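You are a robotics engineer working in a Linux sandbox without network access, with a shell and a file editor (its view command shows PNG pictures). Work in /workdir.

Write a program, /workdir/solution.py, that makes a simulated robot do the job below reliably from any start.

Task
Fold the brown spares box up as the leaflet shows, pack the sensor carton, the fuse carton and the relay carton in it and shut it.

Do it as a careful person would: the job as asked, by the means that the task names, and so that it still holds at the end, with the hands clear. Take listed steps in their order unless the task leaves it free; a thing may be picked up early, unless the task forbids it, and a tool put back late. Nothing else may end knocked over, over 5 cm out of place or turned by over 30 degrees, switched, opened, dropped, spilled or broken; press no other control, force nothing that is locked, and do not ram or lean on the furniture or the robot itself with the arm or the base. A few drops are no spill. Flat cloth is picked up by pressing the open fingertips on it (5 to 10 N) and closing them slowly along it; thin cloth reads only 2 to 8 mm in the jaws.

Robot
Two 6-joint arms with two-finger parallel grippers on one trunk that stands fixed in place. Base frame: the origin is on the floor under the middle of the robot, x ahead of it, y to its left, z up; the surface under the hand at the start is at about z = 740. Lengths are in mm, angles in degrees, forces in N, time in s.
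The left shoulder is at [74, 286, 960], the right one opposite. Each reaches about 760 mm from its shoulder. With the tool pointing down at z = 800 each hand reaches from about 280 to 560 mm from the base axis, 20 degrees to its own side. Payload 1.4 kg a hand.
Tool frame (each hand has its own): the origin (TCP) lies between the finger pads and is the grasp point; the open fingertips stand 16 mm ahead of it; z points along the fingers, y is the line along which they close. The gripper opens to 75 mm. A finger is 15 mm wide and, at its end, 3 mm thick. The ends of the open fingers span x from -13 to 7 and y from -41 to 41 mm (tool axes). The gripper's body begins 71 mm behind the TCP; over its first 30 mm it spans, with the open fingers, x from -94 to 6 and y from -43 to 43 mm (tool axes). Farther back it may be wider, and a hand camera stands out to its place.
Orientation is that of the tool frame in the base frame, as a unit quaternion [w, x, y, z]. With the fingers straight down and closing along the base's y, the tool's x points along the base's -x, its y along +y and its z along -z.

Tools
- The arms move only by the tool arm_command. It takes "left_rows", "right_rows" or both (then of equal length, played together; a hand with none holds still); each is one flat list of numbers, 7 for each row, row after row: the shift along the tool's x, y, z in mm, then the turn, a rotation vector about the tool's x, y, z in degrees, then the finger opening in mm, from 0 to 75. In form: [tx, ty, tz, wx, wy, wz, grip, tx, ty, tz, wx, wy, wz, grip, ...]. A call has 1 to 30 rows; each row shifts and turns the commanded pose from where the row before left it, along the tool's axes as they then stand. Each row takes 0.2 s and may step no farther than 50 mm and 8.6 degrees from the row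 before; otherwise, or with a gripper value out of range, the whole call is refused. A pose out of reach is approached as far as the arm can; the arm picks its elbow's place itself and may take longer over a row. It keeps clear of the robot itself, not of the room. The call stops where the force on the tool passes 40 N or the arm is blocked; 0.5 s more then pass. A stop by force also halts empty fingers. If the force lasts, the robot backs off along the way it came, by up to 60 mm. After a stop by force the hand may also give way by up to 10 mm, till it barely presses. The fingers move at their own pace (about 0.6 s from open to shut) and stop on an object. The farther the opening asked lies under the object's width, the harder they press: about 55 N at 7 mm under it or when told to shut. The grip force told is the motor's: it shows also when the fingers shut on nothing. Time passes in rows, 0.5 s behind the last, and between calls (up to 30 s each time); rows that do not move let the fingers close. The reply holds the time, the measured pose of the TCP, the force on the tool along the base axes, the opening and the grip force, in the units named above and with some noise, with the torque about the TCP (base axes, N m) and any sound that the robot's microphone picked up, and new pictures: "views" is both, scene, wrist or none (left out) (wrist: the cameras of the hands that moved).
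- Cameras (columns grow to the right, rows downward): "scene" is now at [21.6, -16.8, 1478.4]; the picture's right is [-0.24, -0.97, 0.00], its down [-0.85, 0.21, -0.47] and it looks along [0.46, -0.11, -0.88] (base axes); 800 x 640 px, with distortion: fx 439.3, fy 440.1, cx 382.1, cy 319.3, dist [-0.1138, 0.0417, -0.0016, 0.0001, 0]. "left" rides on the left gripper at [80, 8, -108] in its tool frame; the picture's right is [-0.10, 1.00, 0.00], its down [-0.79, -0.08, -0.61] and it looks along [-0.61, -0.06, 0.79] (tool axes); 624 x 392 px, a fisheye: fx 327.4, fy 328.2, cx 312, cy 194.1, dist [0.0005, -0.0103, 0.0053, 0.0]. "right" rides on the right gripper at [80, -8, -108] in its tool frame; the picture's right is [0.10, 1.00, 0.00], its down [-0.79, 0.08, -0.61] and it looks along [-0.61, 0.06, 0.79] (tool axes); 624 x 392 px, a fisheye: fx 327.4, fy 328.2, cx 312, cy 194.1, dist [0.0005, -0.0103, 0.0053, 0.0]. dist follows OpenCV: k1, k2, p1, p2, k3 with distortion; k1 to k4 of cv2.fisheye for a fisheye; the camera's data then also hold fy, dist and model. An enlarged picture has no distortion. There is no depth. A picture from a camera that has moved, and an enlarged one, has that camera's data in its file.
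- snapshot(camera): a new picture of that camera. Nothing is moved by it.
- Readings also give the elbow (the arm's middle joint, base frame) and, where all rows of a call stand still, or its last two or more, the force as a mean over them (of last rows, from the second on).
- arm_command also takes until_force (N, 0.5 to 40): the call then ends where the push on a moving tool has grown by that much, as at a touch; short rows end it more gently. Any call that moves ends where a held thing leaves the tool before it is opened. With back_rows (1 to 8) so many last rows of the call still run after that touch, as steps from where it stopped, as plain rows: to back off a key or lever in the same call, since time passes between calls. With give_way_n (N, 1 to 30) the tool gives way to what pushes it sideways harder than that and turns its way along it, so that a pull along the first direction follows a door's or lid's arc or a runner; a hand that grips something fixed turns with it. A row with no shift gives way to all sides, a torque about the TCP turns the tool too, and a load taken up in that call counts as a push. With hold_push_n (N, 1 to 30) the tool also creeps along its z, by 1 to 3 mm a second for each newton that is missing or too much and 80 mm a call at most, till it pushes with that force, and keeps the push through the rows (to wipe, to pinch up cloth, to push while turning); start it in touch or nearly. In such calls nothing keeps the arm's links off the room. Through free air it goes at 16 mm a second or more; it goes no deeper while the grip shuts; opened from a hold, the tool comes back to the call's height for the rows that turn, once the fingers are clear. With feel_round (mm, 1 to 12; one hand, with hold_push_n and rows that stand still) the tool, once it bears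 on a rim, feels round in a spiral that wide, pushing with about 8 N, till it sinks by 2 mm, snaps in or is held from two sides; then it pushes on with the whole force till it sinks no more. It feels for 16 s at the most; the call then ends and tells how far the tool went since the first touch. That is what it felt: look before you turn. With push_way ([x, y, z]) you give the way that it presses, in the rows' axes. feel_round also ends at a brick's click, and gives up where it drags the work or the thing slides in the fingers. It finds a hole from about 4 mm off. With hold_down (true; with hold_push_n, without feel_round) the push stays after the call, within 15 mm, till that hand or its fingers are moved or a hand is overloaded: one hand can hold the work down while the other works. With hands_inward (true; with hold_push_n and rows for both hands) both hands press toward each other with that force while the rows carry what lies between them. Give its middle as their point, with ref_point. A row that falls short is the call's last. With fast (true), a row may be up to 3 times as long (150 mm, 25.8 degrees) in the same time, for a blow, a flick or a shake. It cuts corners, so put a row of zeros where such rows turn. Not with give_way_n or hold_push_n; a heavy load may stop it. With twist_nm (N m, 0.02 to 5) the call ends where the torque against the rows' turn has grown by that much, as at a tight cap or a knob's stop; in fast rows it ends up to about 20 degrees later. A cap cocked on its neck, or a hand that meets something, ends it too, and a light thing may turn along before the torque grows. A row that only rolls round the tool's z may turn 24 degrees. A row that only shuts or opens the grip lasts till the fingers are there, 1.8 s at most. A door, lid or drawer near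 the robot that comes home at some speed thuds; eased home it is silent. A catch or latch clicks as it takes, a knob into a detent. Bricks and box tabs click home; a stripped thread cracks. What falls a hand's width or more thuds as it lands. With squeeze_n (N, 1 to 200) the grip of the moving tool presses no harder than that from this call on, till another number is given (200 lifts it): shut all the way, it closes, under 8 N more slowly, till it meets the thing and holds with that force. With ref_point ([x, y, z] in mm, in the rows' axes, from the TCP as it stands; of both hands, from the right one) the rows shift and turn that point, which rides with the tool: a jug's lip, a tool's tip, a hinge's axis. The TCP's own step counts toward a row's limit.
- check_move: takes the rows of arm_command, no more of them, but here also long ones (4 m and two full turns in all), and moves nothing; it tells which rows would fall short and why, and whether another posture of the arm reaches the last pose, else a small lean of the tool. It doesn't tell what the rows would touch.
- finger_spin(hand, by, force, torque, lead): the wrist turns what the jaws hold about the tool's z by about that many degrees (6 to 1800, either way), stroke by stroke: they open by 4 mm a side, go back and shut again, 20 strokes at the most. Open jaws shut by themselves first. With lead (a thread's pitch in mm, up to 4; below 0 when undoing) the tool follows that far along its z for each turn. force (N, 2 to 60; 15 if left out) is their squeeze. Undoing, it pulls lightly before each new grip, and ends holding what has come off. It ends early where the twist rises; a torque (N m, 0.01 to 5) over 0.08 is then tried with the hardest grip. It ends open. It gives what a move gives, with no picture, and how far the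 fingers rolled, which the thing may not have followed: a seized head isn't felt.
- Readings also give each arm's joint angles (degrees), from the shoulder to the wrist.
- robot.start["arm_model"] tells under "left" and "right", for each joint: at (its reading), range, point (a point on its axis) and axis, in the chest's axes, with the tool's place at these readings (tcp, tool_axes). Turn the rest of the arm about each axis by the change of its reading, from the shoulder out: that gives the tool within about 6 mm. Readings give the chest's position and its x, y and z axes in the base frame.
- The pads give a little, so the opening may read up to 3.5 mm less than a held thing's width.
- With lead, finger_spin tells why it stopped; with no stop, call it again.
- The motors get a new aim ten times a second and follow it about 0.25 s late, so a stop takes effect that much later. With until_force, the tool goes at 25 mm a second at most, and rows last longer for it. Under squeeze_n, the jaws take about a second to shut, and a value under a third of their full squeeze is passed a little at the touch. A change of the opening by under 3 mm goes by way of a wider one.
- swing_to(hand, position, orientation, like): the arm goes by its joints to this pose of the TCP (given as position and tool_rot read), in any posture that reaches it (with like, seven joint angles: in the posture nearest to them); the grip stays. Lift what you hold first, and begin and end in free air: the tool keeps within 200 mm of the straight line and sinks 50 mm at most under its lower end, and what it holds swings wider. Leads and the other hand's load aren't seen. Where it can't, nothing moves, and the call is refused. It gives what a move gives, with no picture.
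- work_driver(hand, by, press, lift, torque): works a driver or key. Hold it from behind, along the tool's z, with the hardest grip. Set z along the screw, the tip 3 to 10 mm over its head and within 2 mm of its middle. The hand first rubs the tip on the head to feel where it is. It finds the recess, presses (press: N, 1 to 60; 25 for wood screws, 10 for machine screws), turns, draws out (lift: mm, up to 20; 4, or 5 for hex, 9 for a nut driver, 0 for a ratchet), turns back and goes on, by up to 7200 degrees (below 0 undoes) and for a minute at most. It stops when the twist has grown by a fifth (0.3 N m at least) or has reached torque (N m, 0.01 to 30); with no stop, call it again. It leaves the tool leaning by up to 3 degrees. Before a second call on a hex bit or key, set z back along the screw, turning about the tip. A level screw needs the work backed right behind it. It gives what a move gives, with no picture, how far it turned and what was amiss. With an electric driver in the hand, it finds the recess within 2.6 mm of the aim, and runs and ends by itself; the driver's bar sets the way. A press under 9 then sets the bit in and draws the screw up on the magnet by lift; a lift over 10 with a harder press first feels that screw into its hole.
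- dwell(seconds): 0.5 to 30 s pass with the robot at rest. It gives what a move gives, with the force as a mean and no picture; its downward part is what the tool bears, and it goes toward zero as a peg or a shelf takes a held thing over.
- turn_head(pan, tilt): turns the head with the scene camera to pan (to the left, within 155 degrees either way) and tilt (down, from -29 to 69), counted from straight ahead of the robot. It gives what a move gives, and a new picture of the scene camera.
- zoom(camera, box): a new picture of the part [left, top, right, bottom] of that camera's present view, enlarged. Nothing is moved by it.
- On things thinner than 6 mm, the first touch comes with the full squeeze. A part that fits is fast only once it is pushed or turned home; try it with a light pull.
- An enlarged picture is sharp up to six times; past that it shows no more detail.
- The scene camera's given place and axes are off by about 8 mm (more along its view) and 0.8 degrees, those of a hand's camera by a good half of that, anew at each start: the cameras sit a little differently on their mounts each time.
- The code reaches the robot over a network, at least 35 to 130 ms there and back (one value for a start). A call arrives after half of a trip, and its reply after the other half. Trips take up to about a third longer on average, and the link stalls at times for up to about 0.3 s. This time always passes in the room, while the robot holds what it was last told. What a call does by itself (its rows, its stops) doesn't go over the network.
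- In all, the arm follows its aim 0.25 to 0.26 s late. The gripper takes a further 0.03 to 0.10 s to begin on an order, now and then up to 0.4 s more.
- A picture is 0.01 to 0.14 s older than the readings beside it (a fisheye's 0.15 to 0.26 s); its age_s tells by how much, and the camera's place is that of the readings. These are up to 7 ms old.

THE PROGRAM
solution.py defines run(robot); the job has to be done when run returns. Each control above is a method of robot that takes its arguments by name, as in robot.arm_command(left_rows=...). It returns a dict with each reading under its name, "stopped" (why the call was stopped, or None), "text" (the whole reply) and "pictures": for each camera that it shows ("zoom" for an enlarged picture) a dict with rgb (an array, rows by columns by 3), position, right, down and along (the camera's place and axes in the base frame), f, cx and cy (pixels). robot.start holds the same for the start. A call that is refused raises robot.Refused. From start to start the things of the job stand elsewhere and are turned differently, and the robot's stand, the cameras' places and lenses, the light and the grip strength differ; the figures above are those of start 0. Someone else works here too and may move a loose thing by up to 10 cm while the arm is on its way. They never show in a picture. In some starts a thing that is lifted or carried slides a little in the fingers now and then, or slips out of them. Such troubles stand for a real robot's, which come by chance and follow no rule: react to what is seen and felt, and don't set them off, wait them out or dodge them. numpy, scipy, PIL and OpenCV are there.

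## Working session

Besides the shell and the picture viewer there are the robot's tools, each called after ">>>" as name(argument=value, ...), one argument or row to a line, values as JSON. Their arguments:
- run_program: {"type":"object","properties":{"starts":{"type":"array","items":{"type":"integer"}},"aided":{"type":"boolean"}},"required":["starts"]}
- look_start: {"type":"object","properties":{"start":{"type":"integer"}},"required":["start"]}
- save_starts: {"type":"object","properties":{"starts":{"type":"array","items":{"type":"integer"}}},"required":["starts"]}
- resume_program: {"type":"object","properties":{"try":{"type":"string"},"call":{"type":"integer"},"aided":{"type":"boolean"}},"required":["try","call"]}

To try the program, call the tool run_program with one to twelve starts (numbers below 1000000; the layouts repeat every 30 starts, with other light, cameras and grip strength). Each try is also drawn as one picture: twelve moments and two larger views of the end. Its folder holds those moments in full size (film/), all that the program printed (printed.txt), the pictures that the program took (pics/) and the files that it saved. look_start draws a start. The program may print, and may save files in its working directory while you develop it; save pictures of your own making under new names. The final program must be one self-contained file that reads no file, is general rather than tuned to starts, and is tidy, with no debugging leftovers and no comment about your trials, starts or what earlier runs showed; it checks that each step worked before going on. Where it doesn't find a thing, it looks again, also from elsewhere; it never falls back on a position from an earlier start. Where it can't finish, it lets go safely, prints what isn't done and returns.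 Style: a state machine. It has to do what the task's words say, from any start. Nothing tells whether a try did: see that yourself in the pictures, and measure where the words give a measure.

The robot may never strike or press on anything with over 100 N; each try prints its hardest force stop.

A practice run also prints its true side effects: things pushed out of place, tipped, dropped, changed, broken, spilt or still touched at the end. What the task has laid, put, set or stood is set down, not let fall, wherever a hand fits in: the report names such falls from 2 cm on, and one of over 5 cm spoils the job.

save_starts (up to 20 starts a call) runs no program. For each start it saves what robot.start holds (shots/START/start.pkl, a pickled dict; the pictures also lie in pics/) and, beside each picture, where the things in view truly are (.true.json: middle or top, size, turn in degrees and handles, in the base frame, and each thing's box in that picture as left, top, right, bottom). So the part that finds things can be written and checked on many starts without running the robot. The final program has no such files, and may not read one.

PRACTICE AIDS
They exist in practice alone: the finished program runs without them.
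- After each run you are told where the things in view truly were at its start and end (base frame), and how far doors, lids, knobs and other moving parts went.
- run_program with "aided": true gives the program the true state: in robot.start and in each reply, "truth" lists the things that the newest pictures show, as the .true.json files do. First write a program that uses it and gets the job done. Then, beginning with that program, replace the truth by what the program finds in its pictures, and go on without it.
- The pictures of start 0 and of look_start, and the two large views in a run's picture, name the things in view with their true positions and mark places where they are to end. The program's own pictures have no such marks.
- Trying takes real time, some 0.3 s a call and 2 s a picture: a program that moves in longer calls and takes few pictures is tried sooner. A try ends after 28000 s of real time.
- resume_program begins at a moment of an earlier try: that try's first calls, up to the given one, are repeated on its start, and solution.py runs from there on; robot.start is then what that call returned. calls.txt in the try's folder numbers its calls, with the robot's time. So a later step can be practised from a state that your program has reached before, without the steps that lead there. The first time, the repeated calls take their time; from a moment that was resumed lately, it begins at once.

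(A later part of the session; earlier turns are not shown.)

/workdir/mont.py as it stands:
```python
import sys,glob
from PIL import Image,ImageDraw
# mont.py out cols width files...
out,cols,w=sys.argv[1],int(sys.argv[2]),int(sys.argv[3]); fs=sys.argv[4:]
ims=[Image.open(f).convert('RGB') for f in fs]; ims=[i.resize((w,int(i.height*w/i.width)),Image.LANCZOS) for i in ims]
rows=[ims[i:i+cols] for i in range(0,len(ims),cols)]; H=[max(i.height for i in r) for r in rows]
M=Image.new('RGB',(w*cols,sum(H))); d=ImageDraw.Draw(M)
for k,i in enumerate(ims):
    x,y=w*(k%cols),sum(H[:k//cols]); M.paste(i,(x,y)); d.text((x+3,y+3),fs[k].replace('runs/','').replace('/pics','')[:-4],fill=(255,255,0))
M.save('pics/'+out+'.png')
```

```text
truly, parts that move: brown spares box left front ear turns from 90 (shut) to 0 (open) degrees: 0 at the start, -75.5 to 152.3 on the way, 89.5 at the end; brown spares box right front ear turns from 90 (shut) to 0 (open) degrees: 0 at the start, -75.4 to 159.4 on the way, 89.5 at the end; brown spares box right side turns from 90 (shut) to 0 (open) degrees: 0 at the start, -0.1 to 159.5 on the way, 89.3 at the end; brown spares box inner wall turns from 90 (shut) to 0 (open) degrees: 0 at the start, 0 to 109.4 on the way, 93.6 at the end; brown spares box wall top turns from 90 (shut) to 0 (open) degrees: -0 at the start, -0 to 98.5 on the way, 85.3 at the end; brown spares box front wall turns from 90 (shut) to 0 (open) degrees: -0 at the start, -0.1 to 91.1 on the way, 89.2 at the end; brown spares box left side turns from 90 (shut) to 0 (open) degrees: 0 at the start, 0 to 159.6 on the way, 90.9 at the end; brown spares box right back ear turns from 90 (shut) to 0 (open) degrees: 0 at the start, -75.3 to 157 on the way, 89.4 at the end
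Trouble while making room for the work: the fuse carton is not under the hand
Trouble while making room for the work: stopped in row 26 (right hand): the held thing left the tool; the commanded pose is now the measured one
The box is folded, packed and shut.

start 203: the program ran to its end; ended at 727 s after 232 calls; force stops 0; side effects: none; picture: runs/126_start203/film.png
truly, at the start (base frame, mm): brown spares box middle [462.0, -41.0, 741.0], turned -90.0 degrees; sensor carton middle [438.0, 192.0, 752.0], turned -120.0 degrees; brown spares box inside top [463.0, -41.0, 743.0], turned -90.0 degrees; fuse carton middle [521.0, -279.0, 750.0], turned 178.0 degrees; relay carton middle [432.0, -390.0, 753.0], turned 48.0 degrees; brown spares box inner wall middle [327.0, -42.0, 741.0], turned to 0.0 degrees (shut 90.0, open 0.0); brown spares box wall top middle [349.0, -42.0, 741.0], turned to -0.0 degrees (shut 90.0, open 0.0); brown spares box left front ear middle [370.0, 79.0, 741.0], turned to 0.0 degrees (shut 90.0, open 0.0); brown spares box front wall middle [371.0, -41.0, 741.0], turned to -0.0 degrees (shut 90.0, open 0.0); brown spares box left side middle [461.0, 80.0, 741.0], turned to 0.0 degrees (shut 90.0, open 0.0); brown spares box right front ear middle [370.0, -162.0, 741.0], turned to 0.0 degrees (shut 90.0, open 0.0); brown spares box right side middle [462.0, -162.0, 741.0], turned to 0.0 degrees (shut 90.0, open 0.0); brown spares box left back ear middle [551.0, 79.0, 741.0], turned to 0.0 degrees (shut 90.0, open 0.0); brown spares box back wall middle [552.0, -41.0, 741.0], turned to -0.0 degrees (shut 90.0, open 0.0); brown spares box right back ear middle [552.0, -161.0, 741.0], turned to 0.0 degrees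 (shut 90.0, open 0.0); brown spares box left lid wing middle [640.0, 70.0, 741.0], turned to 0.0 degrees (shut 90.0, open 0.0)
truly, at the end (base frame, mm): brown spares box middle [377.0, -4.0, 741.0], turned -177.0 degrees; sensor carton middle [434.0, 0.0, 755.0], turned -177.0 degrees; brown spares box inside top [377.0, -6.0, 743.0], turned -177.0 degrees; fuse carton middle [376.0, -8.0, 753.0], turned 2.0 degrees; relay carton middle [316.0, -7.0, 756.0], turned 3.0 degrees; brown spares box wall top middle [373.0, 65.0, 780.0], turned to 85.7 degrees (shut 90.0, open 0.0); brown spares box front wall middle [373.0, 68.0, 761.0], turned to 89.2 degrees (shut 90.0, open 0.0); brown spares box back wall middle [380.0, -77.0, 761.0], turned to 86.9 degrees (shut 90.0, open 0.0); brown spares box inner wall middle [373.0, 61.0, 761.0], turned to 93.2 degrees (shut 90.0, open 0.0); brown spares box lid flap middle [373.0, 56.0, 761.0], turned to 84.5 degrees (shut 90.0, open 0.0); brown spares box right back ear middle [300.0, -76.0, 761.0], turned to 89.3 degrees (shut 90.0, open 0.0); brown spares box right front ear middle [295.0, 60.0, 761.0], turned to 89.5 degrees (shut 90.0, open 0.0); brown spares box left back ear middle [460.0, -68.0, 761.0], turned to 89.3 degrees (shut 90.0, open 0.0); brown spares box lid middle [377.0, -11.0, 777.0], turned to 94.8 degrees (shut 90.0, open 0.0); brown spares box right lid wing middle [282.0, -14.0, 763.0], turned to 98.6 degrees (shut 90.0, open 0.0); brown spares box right side middle [275.0, -9.0, 761.0], turned to 89.3 degrees (shut 90.0, open 0.0)
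truly, parts that move: brown spares box inner wall turns from 90 (shut) to 0 (open) degrees: 0 at the start, 0 to 106.9 on the way, 93.2 at the end; brown spares box wall top turns from 90 (shut) to 0 (open) degrees: -0 at the start, -0 to 98.3 on the way, 85.7 at the end; brown spares box left front ear turns from 90 (shut) to 0 (open) degrees: 0 at the start, -74.2 to 163 on the way, 89.4 at the end; brown spares box front wall turns from 90 (shut) to 0 (open) degrees: -0 at the start, -0 to 90.8 on the way, 89.2 at the end; brown spares box left side turns from 90 (shut) to 0 (open) degrees: 0 at the start, -0.1 to 159.2 on the way, 89.3 at the end; brown spares box right front ear turns from 90 (shut) to 0 (open) degrees: 0 at the start, -75.6 to 154.4 on the way, 89.5 at the end; brown spares box right side turns from 90 (shut) to 0 (open) degrees: 0 at the start, -0.1 to 159.6 on the way, 89.3 at the end; brown spares box left back ear turns from 90 (shut) to 0 (open) degrees: 0 at the start, -74.2 to 157.5 on the way, 89.3 at the end
The box is folded, packed and shut.

start 204: the program ran to its end; ended at 759 s after 242 calls; force stops 0; side effects: none; picture: runs/126_start204/film.png
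truly, at the start (base frame, mm): brown spares box middle [450.0, 46.0, 741.0], turned -85.0 degrees; sensor carton middle [472.0, 306.0, 752.0], turned -164.0 degrees; brown spares box inside top [452.0, 46.0, 743.0], turned -85.0 degrees; fuse carton middle [414.0, -258.0, 750.0], turned -25.0 degrees; relay carton middle [582.0, -165.0, 753.0], turned -21.0 degrees; brown spares box left front ear middle [348.0, 158.0, 741.0], turned to 0.0 degrees (shut 90.0, open 0.0); brown spares box right front ear middle [369.0, -82.0, 741.0], turned to 0.0 degrees (shut 90.0, open 0.0); brown spares box left side middle [440.0, 167.0, 741.0], turned to 0.0 degrees (shut 90.0, open 0.0); brown spares box front wall middle [360.0, 38.0, 741.0], turned to -0.0 degrees (shut 90.0, open 0.0); brown spares box wall top middle [337.0, 36.0, 741.0], turned to -0.0 degrees (shut 90.0, open 0.0); brown spares box inner wall middle [316.0, 35.0, 741.0], turned to 0.0 degrees (shut 90.0, open 0.0); brown spares box right side middle [461.0, -74.0, 741.0], turned to 0.0 degrees (shut 90.0, open 0.0); brown spares box left back ear middle [529.0, 174.0, 741.0], turned to 0.0 degrees (shut 90.0, open 0.0); brown spares box back wall middle [541.0, 54.0, 741.0], turned to -0.0 degrees (shut 90.0, open 0.0); brown spares box right back ear middle [550.0, -66.0, 741.0], turned to 0.0 degrees (shut 90.0, open 0.0); brown spares box left lid wing middle [619.0, 173.0, 741.0], turned to 0.0 degrees (shut 90.0, open 0.0)
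truly, at the end (base frame, mm): brown spares box middle [393.0, -16.0, 741.0], turned -174.0 degrees; sensor carton middle [452.0, -11.0, 755.0], turned -174.0 degrees; brown spares box inside top [393.0, -17.0, 743.0], turned -174.0 degrees; relay carton middle [333.0, -18.0, 756.0], turned -175.0 degrees; brown spares box wall top middle [386.0, 53.0, 780.0], turned to 85.5 degrees (shut 90.0, open 0.0); brown spares box front wall middle [385.0, 56.0, 761.0], turned to 89.2 degrees (shut 90.0, open 0.0); brown spares box inner wall middle [386.0, 49.0, 761.0], turned to 93.4 degrees (shut 90.0, open 0.0); brown spares box back wall middle [400.0, -88.0, 761.0], turned to 86.8 degrees (shut 90.0, open 0.0); brown spares box lid flap middle [387.0, 44.0, 763.0], turned to 85.3 degrees (shut 90.0, open 0.0); brown spares box right back ear middle [321.0, -92.0, 760.0], turned to 89.3 degrees (shut 90.0, open 0.0); brown spares box left front ear middle [463.0, 60.0, 761.0], turned to 89.5 degrees (shut 90.0, open 0.0); brown spares box lid middle [393.0, -23.0, 779.0], turned to 93.9 degrees (shut 90.0, open 0.0); brown spares box left back ear middle [479.0, -76.0, 760.0], turned to 89.2 degrees (shut 90.0, open 0.0); brown spares box right lid wing middle [299.0, -30.0, 765.0], turned to 97.7 degrees (shut 90.0, open 0.0); brown spares box right side middle [292.0, -26.0, 761.0], turned to 90.9 degrees (shut 90.0, open 0.0); brown spares box left lid wing middle [488.0, -11.0, 765.0], turned to 96.9 degrees (shut 90.0, open 0.0)
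truly, parts that move: brown spares box left front ear turns from 90 (shut) to 0 (open) degrees: 0 at the start, -72.6 to 153.1 on the way, 89.5 at the end; brown spares box right front ear turns from 90 (shut) to 0 (open) degrees: 0 at the start, -73.7 to 155.4 on the way, 89.5 at the end; brown spares box left side turns from 90 (shut) to 0 (open) degrees: 0 at the start, -0.1 to 158.7 on the way, 89.6 at the end; brown spares box front wall turns from 90 (shut) to 0 (open) degrees: -0 at the start, -0.1 to 90.9 on the way, 89.2 at the end; brown spares box wall top turns from 90 (shut) to 0 (open) degrees: -0 at the start, -0 to 97.8 on the way, 85.5 at the end; brown spares box inner wall turns from 90 (shut) to 0 (open) degrees: 0 at the start, 0 to 109 on the way, 93.4 at the end; brown spares box right side turns from 90 (shut) to 0 (open) degrees: 0 at the start, -0.1 to 159 on the way, 90.9 at the end; brown spares box left back ear turns from 90 (shut) to 0 (open) degrees: 0 at the start, -72.5 to 159.3 on the way, 89.2 at the end
The box is folded, packed and shut.

start 205: the program ran to its end; ended at 738 s after 240 calls; force stops 0; side effects: none; picture: runs/126_start205/film.png
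truly, at the start (base frame, mm): brown spares box middle [368.0, 140.0, 741.0], turned -128.0 degrees; sensor carton middle [451.0, 339.0, 752.0], turned -100.0 degrees; brown spares box inside top [370.0, 139.0, 743.0], turned -128.0 degrees; fuse carton middle [378.0, -231.0, 750.0], turned 107.0 degrees; relay carton middle [494.0, -189.0, 753.0], turned 19.0 degrees; brown spares box front wall middle [297.0, 196.0, 741.0], turned to -0.0 degrees (shut 90.0, open 0.0); brown spares box wall top middle [279.0, 210.0, 741.0], turned to -0.0 degrees (shut 90.0, open 0.0); brown spares box inner wall middle [262.0, 224.0, 741.0], turned to 0.0 degrees (shut 90.0, open 0.0); brown spares box right front ear middle [222.0, 102.0, 741.0], turned to 0.0 degrees (shut 90.0, open 0.0); brown spares box right side middle [294.0, 45.0, 741.0], turned to 0.0 degrees (shut 90.0, open 0.0); brown spares box left front ear middle [371.0, 292.0, 741.0], turned to 0.0 degrees (shut 90.0, open 0.0); brown spares box back wall middle [440.0, 84.0, 741.0], turned to -0.0 degrees (shut 90.0, open 0.0); brown spares box left side middle [443.0, 235.0, 741.0], turned to 0.0 degrees (shut 90.0, open 0.0); brown spares box right back ear middle [365.0, -10.0, 741.0], turned to 0.0 degrees (shut 90.0, open 0.0); brown spares box left back ear middle [513.0, 179.0, 741.0], turned to 0.0 degrees (shut 90.0, open 0.0); brown spares box lid middle [507.0, 31.0, 741.0], turned to 0.0 degrees (shut 90.0, open 0.0)
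truly, at the end (base frame, mm): brown spares box middle [383.0, -6.0, 741.0], turned -176.0 degrees; sensor carton middle [445.0, -2.0, 755.0], turned -176.0 degrees; brown spares box inside top [384.0, -8.0, 743.0], turned -176.0 degrees; brown spares box wall top middle [378.0, 62.0, 780.0], turned to 86.4 degrees (shut 90.0, open 0.0); brown spares box front wall middle [378.0, 66.0, 761.0], turned to 89.2 degrees (shut 90.0, open 0.0); brown spares box back wall middle [389.0, -79.0, 761.0], turned to 86.8 degrees (shut 90.0, open 0.0); brown spares box inner wall middle [379.0, 58.0, 761.0], turned to 92.5 degrees (shut 90.0, open 0.0); brown spares box lid flap middle [379.0, 54.0, 762.0], turned to 84.9 degrees (shut 90.0, open 0.0); brown spares box right back ear middle [309.0, -80.0, 761.0], turned to 89.4 degrees (shut 90.0, open 0.0); brown spares box right front ear middle [300.0, 56.0, 761.0], turned to 89.5 degrees (shut 90.0, open 0.0); brown spares box lid middle [384.0, -13.0, 778.0], turned to 94.4 degrees (shut 90.0, open 0.0); brown spares box left back ear middle [468.0, -69.0, 761.0], turned to 89.3 degrees (shut 90.0, open 0.0); brown spares box right lid wing middle [289.0, -18.0, 764.0], turned to 97.3 degrees (shut 90.0, open 0.0); brown spares box right side middle [282.0, -14.0, 761.0], turned to 89.2 degrees (shut 90.0, open 0.0); brown spares box left lid wing middle [479.0, -4.0, 764.0], turned to 97.6 degrees (shut 90.0, open 0.0); brown spares box left side middle [485.0, 1.0, 761.0], turned to 89.2 degrees (shut 90.0, open 0.0)
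truly, parts that move: brown spares box front wall turns from 90 (shut) to 0 (open) degrees: -0 at the start, -0.1 to 91.3 on the way, 89.2 at the end; brown spares box wall top turns from 90 (shut) to 0 (open) degrees: -0 at the start, -0 to 89.5 on the way, 86.4 at the end; brown spares box inner wall turns from 90 (shut) to 0 (open) degrees: 0 at the start, 0 to 108.9 on the way, 92.5 at the end; brown spares box right front ear turns from 90 (shut) to 0 (open) degrees: 0 at the start, -43.9 to 159.7 on the way, 89.5 at the end; brown spares box right side turns from 90 (shut) to 0 (open) degrees: 0 at the start, -0.1 to 150.5 on the way, 89.2 at the end; brown spares box left front ear turns from 90 (shut) to 0 (open) degrees: 0 at the start, -75.7 to 160.8 on the way, 89.5 at the end; brown spares box back wall turns from 90 (shut) to 0 (open) degrees: -0 at the start, -0.6 to 90.7 on the way, 86.8 at the end; brown spares box left side turns from 90 (shut) to 0 (open) degrees: 0 at the start, 0 to 159.6 on the way, 89.2 at the end
The box is folded, packed and shut.

start 206: the program ran to its end; ended at 719 s after 228 calls; force stops 0; side effects: none; picture: runs/126_start206/film.png
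truly, at the start (base frame, mm): brown spares box middle [447.0, 65.0, 741.0], turned -90.0 degrees; sensor carton middle [587.0, 365.0, 752.0], turned -167.0 degrees; brown spares box inside top [449.0, 65.0, 743.0], turned -90.0 degrees; fuse carton middle [517.0, -192.0, 750.0], turned 70.0 degrees; relay carton middle [412.0, -191.0, 753.0], turned -111.0 degrees; brown spares box right front ear middle [356.0, -56.0, 741.0], turned to 0.0 degrees (shut 90.0, open 0.0); brown spares box left front ear middle [355.0, 185.0, 741.0], turned to 0.0 degrees (shut 90.0, open 0.0); brown spares box inner wall middle [312.0, 64.0, 741.0], turned to 0.0 degrees (shut 90.0, open 0.0); brown spares box wall top middle [334.0, 64.0, 741.0], turned to -0.0 degrees (shut 90.0, open 0.0); brown spares box right side middle [447.0, -56.0, 741.0], turned to 0.0 degrees (shut 90.0, open 0.0); brown spares box front wall middle [356.0, 64.0, 741.0], turned to -0.0 degrees (shut 90.0, open 0.0); brown spares box left side middle [447.0, 185.0, 741.0], turned to 0.0 degrees (shut 90.0, open 0.0); brown spares box right back ear middle [537.0, -56.0, 741.0], turned to 0.0 degrees (shut 90.0, open 0.0); brown spares box left back ear middle [537.0, 185.0, 741.0], turned to 0.0 degrees (shut 90.0, open 0.0); brown spares box back wall middle [538.0, 65.0, 741.0], turned to -0.0 degrees (shut 90.0, open 0.0); brown spares box right lid wing middle [626.0, -46.0, 741.0], turned to 0.0 degrees (shut 90.0, open 0.0)
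truly, at the end (base frame, mm): brown spares box middle [388.0, -2.0, 741.0], turned -176.0 degrees; sensor carton middle [448.0, 3.0, 755.0], turned -175.0 degrees; brown spares box inside top [388.0, -4.0, 743.0], turned -176.0 degrees; relay carton middle [327.0, -6.0, 756.0], turned -176.0 degrees; brown spares box wall top middle [383.0, 66.0, 780.0], turned to 85.2 degrees (shut 90.0, open 0.0); brown spares box front wall middle [383.0, 70.0, 761.0], turned to 89.2 degrees (shut 90.0, open 0.0); brown spares box back wall middle [393.0, -74.0, 761.0], turned to 86.8 degrees (shut 90.0, open 0.0); brown spares box inner wall middle [383.0, 63.0, 762.0], turned to 93.7 degrees (shut 90.0, open 0.0); brown spares box lid flap middle [383.0, 58.0, 763.0], turned to 85.2 degrees (shut 90.0, open 0.0); brown spares box lid middle [388.0, -9.0, 778.0], turned to 94.1 degrees (shut 90.0, open 0.0); brown spares box right lid wing middle [294.0, -14.0, 764.0], turned to 98.5 degrees (shut 90.0, open 0.0); brown spares box right side middle [287.0, -9.0, 761.0], turned to 91.4 degrees (shut 90.0, open 0.0); brown spares box left lid wing middle [483.0, 0.0, 765.0], turned to 99.1 degrees (shut 90.0, open 0.0); brown spares box left side middle [489.0, 5.0, 761.0], turned to 91.5 degrees (shut 90.0, open 0.0)
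truly, parts that move: brown spares box right front ear turns from 90 (shut) to 0 (open) degrees: 0 at the start, -74.2 to 159 on the way, 89.5 at the end; brown spares box left front ear turns from 90 (shut) to 0 (open) degrees: 0 at the start, -74.6 to 155.6 on the way, 89.5 at the end; brown spares box inner wall turns from 90 (shut) to 0 (open) degrees: 0 at the start, 0 to 109 on the way, 93.7 at the end; brown spares box wall top turns from 90 (shut) to 0 (open) degrees: -0 at the start, -0 to 98.5 on the way, 85.2 at the end; brown spares box right side turns from 90 (shut) to 0 (open) degrees: 0 at the start, -0.1 to 159.2 on the way, 91.4 at the end; brown spares box front wall turns from 90 (shut) to 0 (open) degrees: -0 at the start, -0.1 to 91.1 on the way, 89.2 at the end; brown spares box left side turns from 90 (shut) to 0 (open) degrees: 0 at the start, 0 to 159.3 on the way, 91.5 at the end; brown spares box right back ear turns from 90 (shut) to 0 (open) degrees: 0 at the start, -74.2 to 157.7 on the way, 89.3 at the end
The box is folded, packed and shut.

start 207: the program ran to its end; ended at 743 s after 239 calls; force stops 0; side effects: none; picture: runs/126_start207/film.png
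truly, at the start (base frame, mm): brown spares box middle [336.0, 51.0, 741.0], turned -76.0 degrees; sensor carton middle [435.0, 256.0, 752.0], turned -15.0 degrees; brown spares box inside top [338.0, 52.0, 743.0], turned -76.0 degrees; fuse carton middle [317.0, -216.0, 750.0], turned 12.0 degrees; relay carton middle [465.0, -239.0, 753.0], turned -84.0 degrees; brown spares box right front ear middle [276.0, -88.0, 741.0], turned to 0.0 degrees (shut 90.0, open 0.0); brown spares box right side middle [365.0, -66.0, 741.0], turned to 0.0 degrees (shut 90.0, open 0.0); brown spares box right back ear middle [452.0, -44.0, 741.0], turned to 0.0 degrees (shut 90.0, open 0.0); brown spares box front wall middle [248.0, 29.0, 741.0], turned to -0.0 degrees (shut 90.0, open 0.0); brown spares box wall top middle [226.0, 24.0, 741.0], turned to -0.0 degrees (shut 90.0, open 0.0); brown spares box left front ear middle [218.0, 146.0, 741.0], turned to 0.0 degrees (shut 90.0, open 0.0); brown spares box inner wall middle [205.0, 19.0, 741.0], turned to -0.0 degrees (shut 90.0, open 0.0); brown spares box left side middle [307.0, 168.0, 741.0], turned to 0.0 degrees (shut 90.0, open 0.0); brown spares box back wall middle [424.0, 73.0, 741.0], turned to -0.0 degrees (shut 90.0, open 0.0); brown spares box left back ear middle [394.0, 190.0, 741.0], turned to 0.0 degrees (shut 90.0, open 0.0); brown spares box right lid wing middle [536.0, -14.0, 741.0], turned to 0.0 degrees (shut 90.0, open 0.0)
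truly, at the end (base frame, mm): brown spares box middle [388.0, -4.0, 741.0], turned -178.0 degrees; sensor carton middle [447.0, -2.0, 755.0], turned 2.0 degrees; brown spares box inside top [388.0, -6.0, 743.0], turned -178.0 degrees; relay carton middle [330.0, -5.0, 756.0], turned -178.0 degrees; brown spares box wall top middle [385.0, 64.0, 780.0], turned to 84.8 degrees (shut 90.0, open 0.0); brown spares box front wall middle [385.0, 67.0, 761.0], turned to 89.2 degrees (shut 90.0, open 0.0); brown spares box back wall middle [391.0, -77.0, 761.0], turned to 86.8 degrees (shut 90.0, open 0.0); brown spares box inner wall middle [385.0, 60.0, 762.0], turned to 94.1 degrees (shut 90.0, open 0.0); brown spares box lid flap middle [385.0, 56.0, 763.0], turned to 85.2 degrees (shut 90.0, open 0.0); brown spares box right back ear middle [311.0, -76.0, 761.0], turned to 89.2 degrees (shut 90.0, open 0.0); brown spares box right front ear middle [307.0, 61.0, 761.0], turned to 89.5 degrees (shut 90.0, open 0.0); brown spares box left front ear middle [463.0, 67.0, 761.0], turned to 89.5 degrees (shut 90.0, open 0.0); brown spares box left back ear middle [470.0, -70.0, 761.0], turned to 89.2 degrees (shut 90.0, open 0.0); brown spares box lid middle [388.0, -12.0, 778.0], turned to 94.1 degrees (shut 90.0, open 0.0); brown spares box right lid wing middle [293.0, -13.0, 764.0], turned to 98.1 degrees (shut 90.0, open 0.0); brown spares box right side middle [286.0, -8.0, 761.0], turned to 89.2 degrees (shut 90.0, open 0.0)
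truly, parts that move: brown spares box right front ear turns from 90 (shut) to 0 (open) degrees: 0 at the start, -75.2 to 154.4 on the way, 89.5 at the end; brown spares box right side turns from 90 (shut) to 0 (open) degrees: 0 at the start, -0.1 to 159.5 on the way, 89.2 at the end; brown spares box right back ear turns from 90 (shut) to 0 (open) degrees: 0 at the start, -75.1 to 155.6 on the way, 89.2 at the end; brown spares box front wall turns from 90 (shut) to 0 (open) degrees: -0 at the start, -0.1 to 90.9 on the way, 89.2 at the end; brown spares box wall top turns from 90 (shut) to 0 (open) degrees: -0 at the start, -0 to 92.5 on the way, 84.8 at the end; brown spares box left front ear turns from 90 (shut) to 0 (open) degrees: 0 at the start, -43.6 to 158.2 on the way, 89.5 at the end; brown spares box inner wall turns from 90 (shut) to 0 (open) degrees: -0 at the start, -0 to 109.4 on the way, 94.1 at the end; brown spares box left side turns from 90 (shut) to 0 (open) degrees: 0 at the start, -0.1 to 150.5 on the way, 89.2 at the end
The box is folded, packed and shut.

start 208: the program ran to its end; ended at 705 s after 226 calls; force stops 0; side effects: none; picture: runs/126_start208/film.png
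truly, at the start (base frame, mm): brown spares box middle [374.0, 166.0, 741.0], turned -99.0 degrees; sensor carton middle [493.0, 371.0, 752.0], turned 65.0 degrees; brown spares box inside top [376.0, 166.0, 743.0], turned -99.0 degrees; fuse carton middle [532.0, -59.0, 750.0], turned -78.0 degrees; relay carton middle [409.0, -263.0, 753.0], turned -54.0 degrees; brown spares box front wall middle [285.0, 180.0, 741.0], turned to -0.0 degrees (shut 90.0, open 0.0); brown spares box wall top middle [262.0, 184.0, 741.0], turned to -0.0 degrees (shut 90.0, open 0.0); brown spares box left side middle [393.0, 285.0, 741.0], turned to 0.0 degrees (shut 90.0, open 0.0); brown spares box inner wall middle [241.0, 187.0, 741.0], turned to -0.0 degrees (shut 90.0, open 0.0); brown spares box left front ear middle [303.0, 299.0, 741.0], turned to 0.0 degrees (shut 90.0, open 0.0); brown spares box right front ear middle [265.0, 62.0, 741.0], turned to 0.0 degrees (shut 90.0, open 0.0); brown spares box right side middle [355.0, 47.0, 741.0], turned to 0.0 degrees (shut 90.0, open 0.0); brown spares box back wall middle [464.0, 151.0, 741.0], turned to -0.0 degrees (shut 90.0, open 0.0); brown spares box left back ear middle [482.0, 270.0, 741.0], turned to 0.0 degrees (shut 90.0, open 0.0); brown spares box right back ear middle [444.0, 33.0, 741.0], turned to 0.0 degrees (shut 90.0, open 0.0); brown spares box lid middle [548.0, 138.0, 741.0], turned to 0.0 degrees (shut 90.0, open 0.0)
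truly, at the end (base frame, mm): brown spares box middle [394.0, -21.0, 741.0], turned -175.0 degrees; sensor carton middle [453.0, -18.0, 755.0], turned 4.0 degrees; brown spares box inside top [394.0, -22.0, 743.0], turned -175.0 degrees; fuse carton middle [392.0, -20.0, 753.0], turned -176.0 degrees; relay carton middle [334.0, -26.0, 756.0], turned -175.0 degrees; brown spares box wall top middle [388.0, 48.0, 780.0], turned to 84.9 degrees (shut 90.0, open 0.0); brown spares box back wall middle [399.0, -93.0, 761.0], turned to 86.8 degrees (shut 90.0, open 0.0); brown spares box front wall middle [388.0, 51.0, 761.0], turned to 89.2 degrees (shut 90.0, open 0.0); brown spares box right back ear middle [320.0, -95.0, 760.0], turned to 89.3 degrees (shut 90.0, open 0.0); brown spares box inner wall middle [388.0, 44.0, 762.0], turned to 94.0 degrees (shut 90.0, open 0.0); brown spares box lid flap middle [389.0, 39.0, 763.0], turned to 85.2 degrees (shut 90.0, open 0.0); brown spares box lid middle [394.0, -28.0, 778.0], turned to 94.0 degrees (shut 90.0, open 0.0); brown spares box left back ear middle [479.0, -83.0, 761.0], turned to 89.2 degrees (shut 90.0, open 0.0); brown spares box right lid wing middle [299.0, -33.0, 765.0], turned to 98.4 degrees (shut 90.0, open 0.0); brown spares box right side middle [293.0, -29.0, 761.0], turned to 90.8 degrees (shut 90.0, open 0.0); brown spares box left lid wing middle [489.0, -18.0, 764.0], turned to 95.6 degrees (shut 90.0, open 0.0)
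truly, parts that move: brown spares box front wall turns from 90 (shut) to 0 (open) degrees: -0 at the start, -0.1 to 91.3 on the way, 89.2 at the end; brown spares box wall top turns from 90 (shut) to 0 (open) degrees: -0 at the start, -0 to 98.6 on the way, 84.9 at the end; brown spares box left side turns from 90 (shut) to 0 (open) degrees: 0 at the start, -0.1 to 159 on the way, 89.1 at the end; brown spares box inner wall turns from 90 (shut) to 0 (open) degrees: -0 at the start, -0 to 108.6 on the way, 94 at the end; brown spares box left front ear turns from 90 (shut) to 0 (open) degrees: 0 at the start, -73.8 to 164.4 on the way, 89.5 at the end; brown spares box right front ear turns from 90 (shut) to 0 (open) degrees: 0 at the start, -74.1 to 157.5 on the way, 89.5 at the end; brown spares box right side turns from 90 (shut) to 0 (open) degrees: 0 at the start, -0.1 to 159.1 on the way, 90.8 at the end; brown spares box back wall turns from 90 (shut) to 0 (open) degrees: -0 at the start, -0.5 to 90.7 on the way, 86.8 at the end
The box is folded, packed and shut.

start 209: the program ran to its end; ended at 739 s after 237 calls; force stops 0; side effects: none; picture: runs/126_start209/film.png
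truly, at the start (base frame, mm): brown spares box middle [464.0, -144.0, 741.0], turned 94.0 degrees; sensor carton middle [406.0, 298.0, 752.0], turned -38.0 degrees; brown spares box inside top [462.0, -144.0, 743.0], turned 94.0 degrees; fuse carton middle [568.0, -375.0, 750.0], turned -152.0 degrees; relay carton middle [366.0, -336.0, 753.0], turned -66.0 degrees; brown spares box left lid wing middle [294.0, -269.0, 741.0], turned to 0.0 degrees (shut 90.0, open 0.0); brown spares box right lid wing middle [277.0, -47.0, 741.0], turned to 0.0 degrees (shut 90.0, open 0.0); brown spares box left back ear middle [384.0, -271.0, 741.0], turned to 0.0 degrees (shut 90.0, open 0.0); brown spares box right back ear middle [365.0, -31.0, 741.0], turned to 0.0 degrees (shut 90.0, open 0.0); brown spares box lid middle [288.0, -158.0, 741.0], turned to -0.0 degrees (shut 90.0, open 0.0); brown spares box lid flap middle [207.0, -164.0, 741.0], turned to -0.0 degrees (shut 90.0, open 0.0); brown spares box back wall middle [374.0, -151.0, 741.0], turned to -0.0 degrees (shut 90.0, open 0.0); brown spares box right side middle [455.0, -24.0, 741.0], turned to 0.0 degrees (shut 90.0, open 0.0); brown spares box left side middle [473.0, -265.0, 741.0], turned to 0.0 degrees (shut 90.0, open 0.0); brown spares box right front ear middle [546.0, -17.0, 741.0], turned to 0.0 degrees (shut 90.0, open 0.0); brown spares box left front ear middle [565.0, -257.0, 741.0], turned to 0.0 degrees (shut 90.0, open 0.0)
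truly, at the end (base frame, mm): brown spares box middle [383.0, -1.0, 741.0], turned -176.0 degrees; sensor carton middle [441.0, -3.0, 755.0], turned -176.0 degrees; brown spares box inside top [383.0, -3.0, 743.0], turned -176.0 degrees; fuse carton middle [388.0, -3.0, 753.0], turned -177.0 degrees; relay carton middle [325.0, -9.0, 756.0], turned -177.0 degrees; brown spares box wall top middle [378.0, 67.0, 780.0], turned to 84.6 degrees (shut 90.0, open 0.0); brown spares box front wall middle [377.0, 70.0, 761.0], turned to 89.2 degrees (shut 90.0, open 0.0); brown spares box back wall middle [388.0, -74.0, 761.0], turned to 86.8 degrees (shut 90.0, open 0.0); brown spares box inner wall middle [378.0, 63.0, 762.0], turned to 94.3 degrees (shut 90.0, open 0.0); brown spares box lid flap middle [378.0, 59.0, 762.0], turned to 85.0 degrees (shut 90.0, open 0.0); brown spares box right back ear middle [309.0, -75.0, 760.0], turned to 89.3 degrees (shut 90.0, open 0.0); brown spares box left back ear middle [467.0, -64.0, 761.0], turned to 89.4 degrees (shut 90.0, open 0.0); brown spares box lid middle [383.0, -8.0, 778.0], turned to 94.4 degrees (shut 90.0, open 0.0); brown spares box right lid wing middle [288.0, -13.0, 764.0], turned to 98.4 degrees (shut 90.0, open 0.0); brown spares box right side middle [282.0, -9.0, 761.0], turned to 91.2 degrees (shut 90.0, open 0.0); brown spares box left lid wing middle [478.0, 1.0, 764.0], turned to 97.9 degrees (shut 90.0, open 0.0)
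truly, parts that move: brown spares box left lid wing turns from 90 (shut) to 0 (open) degrees: 0 at the start, 0 to 171.7 on the way, 97.9 at the end; brown spares box right lid wing turns from 90 (shut) to 0 (open) degrees: 0 at the start, 0 to 172 on the way, 98.4 at the end; brown spares box left back ear turns from 90 (shut) to 0 (open) degrees: 0 at the start, -75.1 to 158.8 on the way, 89.4 at the end; brown spares box right back ear turns from 90 (shut) to 0 (open) degrees: 0 at the start, -72.7 to 156.3 on the way, 89.3 at the end; brown spares box lid turns from 90 (shut) to 0 (open) degrees: -0 at the start, -0.4 to 94.4 on the way, 94.4 at the end; brown spares box lid flap turns from 90 (shut) to 0 (open) degrees: -0 at the start, -0 to 112.4 on the way, 85 at the end; brown spares box back wall turns from 90 (shut) to 0 (open) degrees: -0 at the start, -0.6 to 90.7 on the way, 86.8 at the end; brown spares box right side turns from 90 (shut) to 0 (open) degrees: 0 at the start, -0.1 to 158.8 on the way, 91.2 at the end
The box is folded, packed and shut.

start 210: the program ran to its end; ended at 759 s after 245 calls; force stops 0; side effects: none; picture: runs/126_start210/film.png
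truly, at the start (base frame, mm): brown spares box middle [517.0, -167.0, 741.0], turned -150.0 degrees; sensor carton middle [324.0, 136.0, 752.0], turned -100.0 degrees; brown spares box inside top [518.0, -168.0, 743.0], turned -150.0 degrees; fuse carton middle [266.0, -312.0, 750.0], turned 147.0 degrees; relay carton middle [273.0, -119.0, 753.0], turned -177.0 degrees; brown spares box inner wall middle [450.0, -50.0, 741.0], turned to 0.0 degrees (shut 90.0, open 0.0); brown spares box right front ear middle [367.0, -147.0, 741.0], turned to 0.0 degrees (shut 90.0, open 0.0); brown spares box wall top middle [461.0, -69.0, 741.0], turned to -0.0 degrees (shut 90.0, open 0.0); brown spares box right side middle [413.0, -227.0, 741.0], turned to 0.0 degrees (shut 90.0, open 0.0); brown spares box front wall middle [472.0, -88.0, 741.0], turned to -0.0 degrees (shut 90.0, open 0.0); brown spares box right back ear middle [458.0, -305.0, 741.0], turned to 0.0 degrees (shut 90.0, open 0.0); brown spares box right lid wing middle [510.0, -377.0, 741.0], turned to 0.0 degrees (shut 90.0, open 0.0); brown spares box left front ear middle [576.0, -27.0, 741.0], turned to 0.0 degrees (shut 90.0, open 0.0); brown spares box back wall middle [562.0, -246.0, 741.0], turned to -0.0 degrees (shut 90.0, open 0.0); brown spares box lid middle [605.0, -320.0, 741.0], turned to 0.0 degrees (shut 90.0, open 0.0); brown spares box left side middle [622.0, -107.0, 741.0], turned to 0.0 degrees (shut 90.0, open 0.0)
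truly, at the end (base frame, mm): brown spares box middle [376.0, -16.0, 741.0], turned -176.0 degrees; sensor carton middle [435.0, -15.0, 755.0], turned -176.0 degrees; brown spares box inside top [376.0, -18.0, 743.0], turned -176.0 degrees; brown spares box wall top middle [372.0, 52.0, 780.0], turned to 85.2 degrees (shut 90.0, open 0.0); brown spares box front wall middle [372.0, 56.0, 761.0], turned to 89.2 degrees (shut 90.0, open 0.0); brown spares box back wall middle [381.0, -89.0, 761.0], turned to 86.9 degrees (shut 90.0, open 0.0); brown spares box inner wall middle [372.0, 48.0, 762.0], turned to 93.7 degrees (shut 90.0, open 0.0); brown spares box lid flap middle [372.0, 44.0, 761.0], turned to 84.7 degrees (shut 90.0, open 0.0); brown spares box right back ear middle [301.0, -89.0, 761.0], turned to 89.4 degrees (shut 90.0, open 0.0); brown spares box right front ear middle [294.0, 47.0, 761.0], turned to 89.5 degrees (shut 90.0, open 0.0); brown spares box left front ear middle [450.0, 57.0, 761.0], turned to 89.5 degrees (shut 90.0, open 0.0); brown spares box lid middle [377.0, -23.0, 778.0], turned to 94.7 degrees (shut 90.0, open 0.0); brown spares box left back ear middle [460.0, -80.0, 761.0], turned to 89.4 degrees (shut 90.0, open 0.0); brown spares box right lid wing middle [282.0, -27.0, 764.0], turned to 98.9 degrees (shut 90.0, open 0.0); brown spares box right side middle [275.0, -23.0, 761.0], turned to 89.3 degrees (shut 90.0, open 0.0); brown spares box left lid wing middle [471.0, -15.0, 764.0], turned to 97.7 degrees (shut 90.0, open 0.0)
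truly, parts that move: brown spares box inner wall turns from 90 (shut) to 0 (open) degrees: 0 at the start, 0 to 108.7 on the way, 93.7 at the end; brown spares box right front ear turns from 90 (shut) to 0 (open) degrees: 0 at the start, -75.3 to 157 on the way, 89.5 at the end; brown spares box wall top turns from 90 (shut) to 0 (open) degrees: -0 at the start, -0.1 to 98.7 on the way, 85.2 at the end; brown spares box right side turns from 90 (shut) to 0 (open) degrees: 0 at the start, -0.1 to 159.5 on the way, 89.3 at the end; brown spares box front wall turns from 90 (shut) to 0 (open) degrees: -0 at the start, -0.1 to 91.1 on the way, 89.2 at the end; brown spares box right back ear turns from 90 (shut) to 0 (open) degrees: 0 at the start, -75.2 to 157 on the way, 89.4 at the end; brown spares box right lid wing turns from 90 (shut) to 0 (open) degrees: 0 at the start, 0 to 171.7 on the way, 98.9 at the end; brown spares box left front ear turns from 90 (shut) to 0 (open) degrees: 0 at the start, -74.4 to 160.2 on the way, 89.5 at the end
The box is folded, packed and shut.

start 211: the program ran to its end; ended at 784 s after 254 calls; force stops 0; side effects: none; picture: runs/126_start211/film.png
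truly, at the start (base frame, mm): brown spares box middle [480.0, 37.0, 741.0], turned -160.0 degrees; sensor carton middle [236.0, 205.0, 752.0], turned 82.0 degrees; brown spares box inside top [481.0, 35.0, 743.0], turned -160.0 degrees; fuse carton middle [241.0, -112.0, 750.0], turned -40.0 degrees; relay carton middle [406.0, -276.0, 753.0], turned 171.0 degrees; brown spares box right back ear middle [397.0, -89.0, 741.0], turned to 0.0 degrees (shut 90.0, open 0.0); brown spares box right front ear middle [336.0, 82.0, 741.0], turned to 0.0 degrees (shut 90.0, open 0.0); brown spares box right side middle [367.0, -4.0, 741.0], turned to 0.0 degrees (shut 90.0, open 0.0); brown spares box right lid wing middle [436.0, -169.0, 741.0], turned to 0.0 degrees (shut 90.0, open 0.0); brown spares box back wall middle [511.0, -49.0, 741.0], turned to -0.0 degrees (shut 90.0, open 0.0); brown spares box wall top middle [442.0, 143.0, 741.0], turned to -0.0 degrees (shut 90.0, open 0.0); brown spares box front wall middle [449.0, 122.0, 741.0], turned to -0.0 degrees (shut 90.0, open 0.0); brown spares box inner wall middle [434.0, 164.0, 741.0], turned to 0.0 degrees (shut 90.0, open 0.0); brown spares box lid middle [540.0, -129.0, 741.0], turned to 0.0 degrees (shut 90.0, open 0.0); brown spares box lid flap middle [567.0, -206.0, 741.0], turned to 0.0 degrees (shut 90.0, open 0.0); brown spares box left front ear middle [562.0, 164.0, 741.0], turned to 0.0 degrees (shut 90.0, open 0.0)
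truly, at the end (base frame, mm): brown spares box middle [376.0, -16.0, 741.0], turned -175.0 degrees; sensor carton middle [438.0, -12.0, 755.0], turned 5.0 degrees; brown spares box inside top [376.0, -18.0, 743.0], turned -175.0 degrees; relay carton middle [316.0, -19.0, 756.0], turned 4.0 degrees; brown spares box wall top middle [370.0, 52.0, 780.0], turned to 84.3 degrees (shut 90.0, open 0.0); brown spares box front wall middle [370.0, 55.0, 761.0], turned to 89.2 degrees (shut 90.0, open 0.0); brown spares box back wall middle [381.0, -89.0, 761.0], turned to 86.8 degrees (shut 90.0, open 0.0); brown spares box inner wall middle [370.0, 48.0, 762.0], turned to 94.6 degrees (shut 90.0, open 0.0); brown spares box lid flap middle [371.0, 44.0, 763.0], turned to 85.2 degrees (shut 90.0, open 0.0); brown spares box right back ear middle [302.0, -91.0, 760.0], turned to 89.3 degrees (shut 90.0, open 0.0); brown spares box right front ear middle [293.0, 46.0, 760.0], turned to 89.5 degrees (shut 90.0, open 0.0); brown spares box left front ear middle [448.0, 58.0, 761.0], turned to 89.5 degrees (shut 90.0, open 0.0); brown spares box lid middle [376.0, -23.0, 778.0], turned to 94.1 degrees (shut 90.0, open 0.0); brown spares box left back ear middle [461.0, -78.0, 761.0], turned to 89.4 degrees (shut 90.0, open 0.0); brown spares box right lid wing middle [281.0, -29.0, 764.0], turned to 98.5 degrees (shut 90.0, open 0.0); brown spares box right side middle [275.0, -24.0, 761.0], turned to 90.3 degrees (shut 90.0, open 0.0)
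truly, parts that move: brown spares box right back ear turns from 90 (shut) to 0 (open) degrees: 0 at the start, -75.2 to 161 on the way, 89.3 at the end; brown spares box right front ear turns from 90 (shut) to 0 (open) degrees: 0 at the start, -75.3 to 159.1 on the way, 89.5 at the end; brown spares box right side turns from 90 (shut) to 0 (open) degrees: 0 at the start, -0.1 to 159.5 on the way, 90.3 at the end; brown spares box right lid wing turns from 90 (shut) to 0 (open) degrees: 0 at the start, 0 to 172 on the way, 98.5 at the end; brown spares box back wall turns from 90 (shut) to 0 (open) degrees: -0 at the start, -0.5 to 90.7 on the way, 86.8 at the end; brown spares box wall top turns from 90 (shut) to 0 (open) degrees: -0 at the start, -0 to 98.1 on the way, 84.3 at the end; brown spares box front wall turns from 90 (shut) to 0 (open) degrees: -0 at the start, -0.1 to 90.9 on the way, 89.2 at the end; brown spares box inner wall turns from 90 (shut) to 0 (open) degrees: 0 at the start, 0 to 108.9 on the way, 94.6 at the end
The box is folded, packed and shut.
```

```bash
cd /workdir; A=""; B=""; for s in $(seq 200 211); do A="$A $(ls runs/126_start$s/pics/*zoom.png | tail -4 | head -1)"; B="$B $(ls runs/126_start$s/pics/*zoom.png | tail -1)"; done; python mont.py a 4 400 $A; python mont.py b 4 400 $B; cat runs/126_start202/printed.txt
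```

```text
Trouble while making room for the work: the fuse carton is not under the hand
Trouble while making room for the work: stopped in row 26 (right hand): the held thing left the tool; the commanded pose is now the measured one
The box is folded, packed and shut.
```

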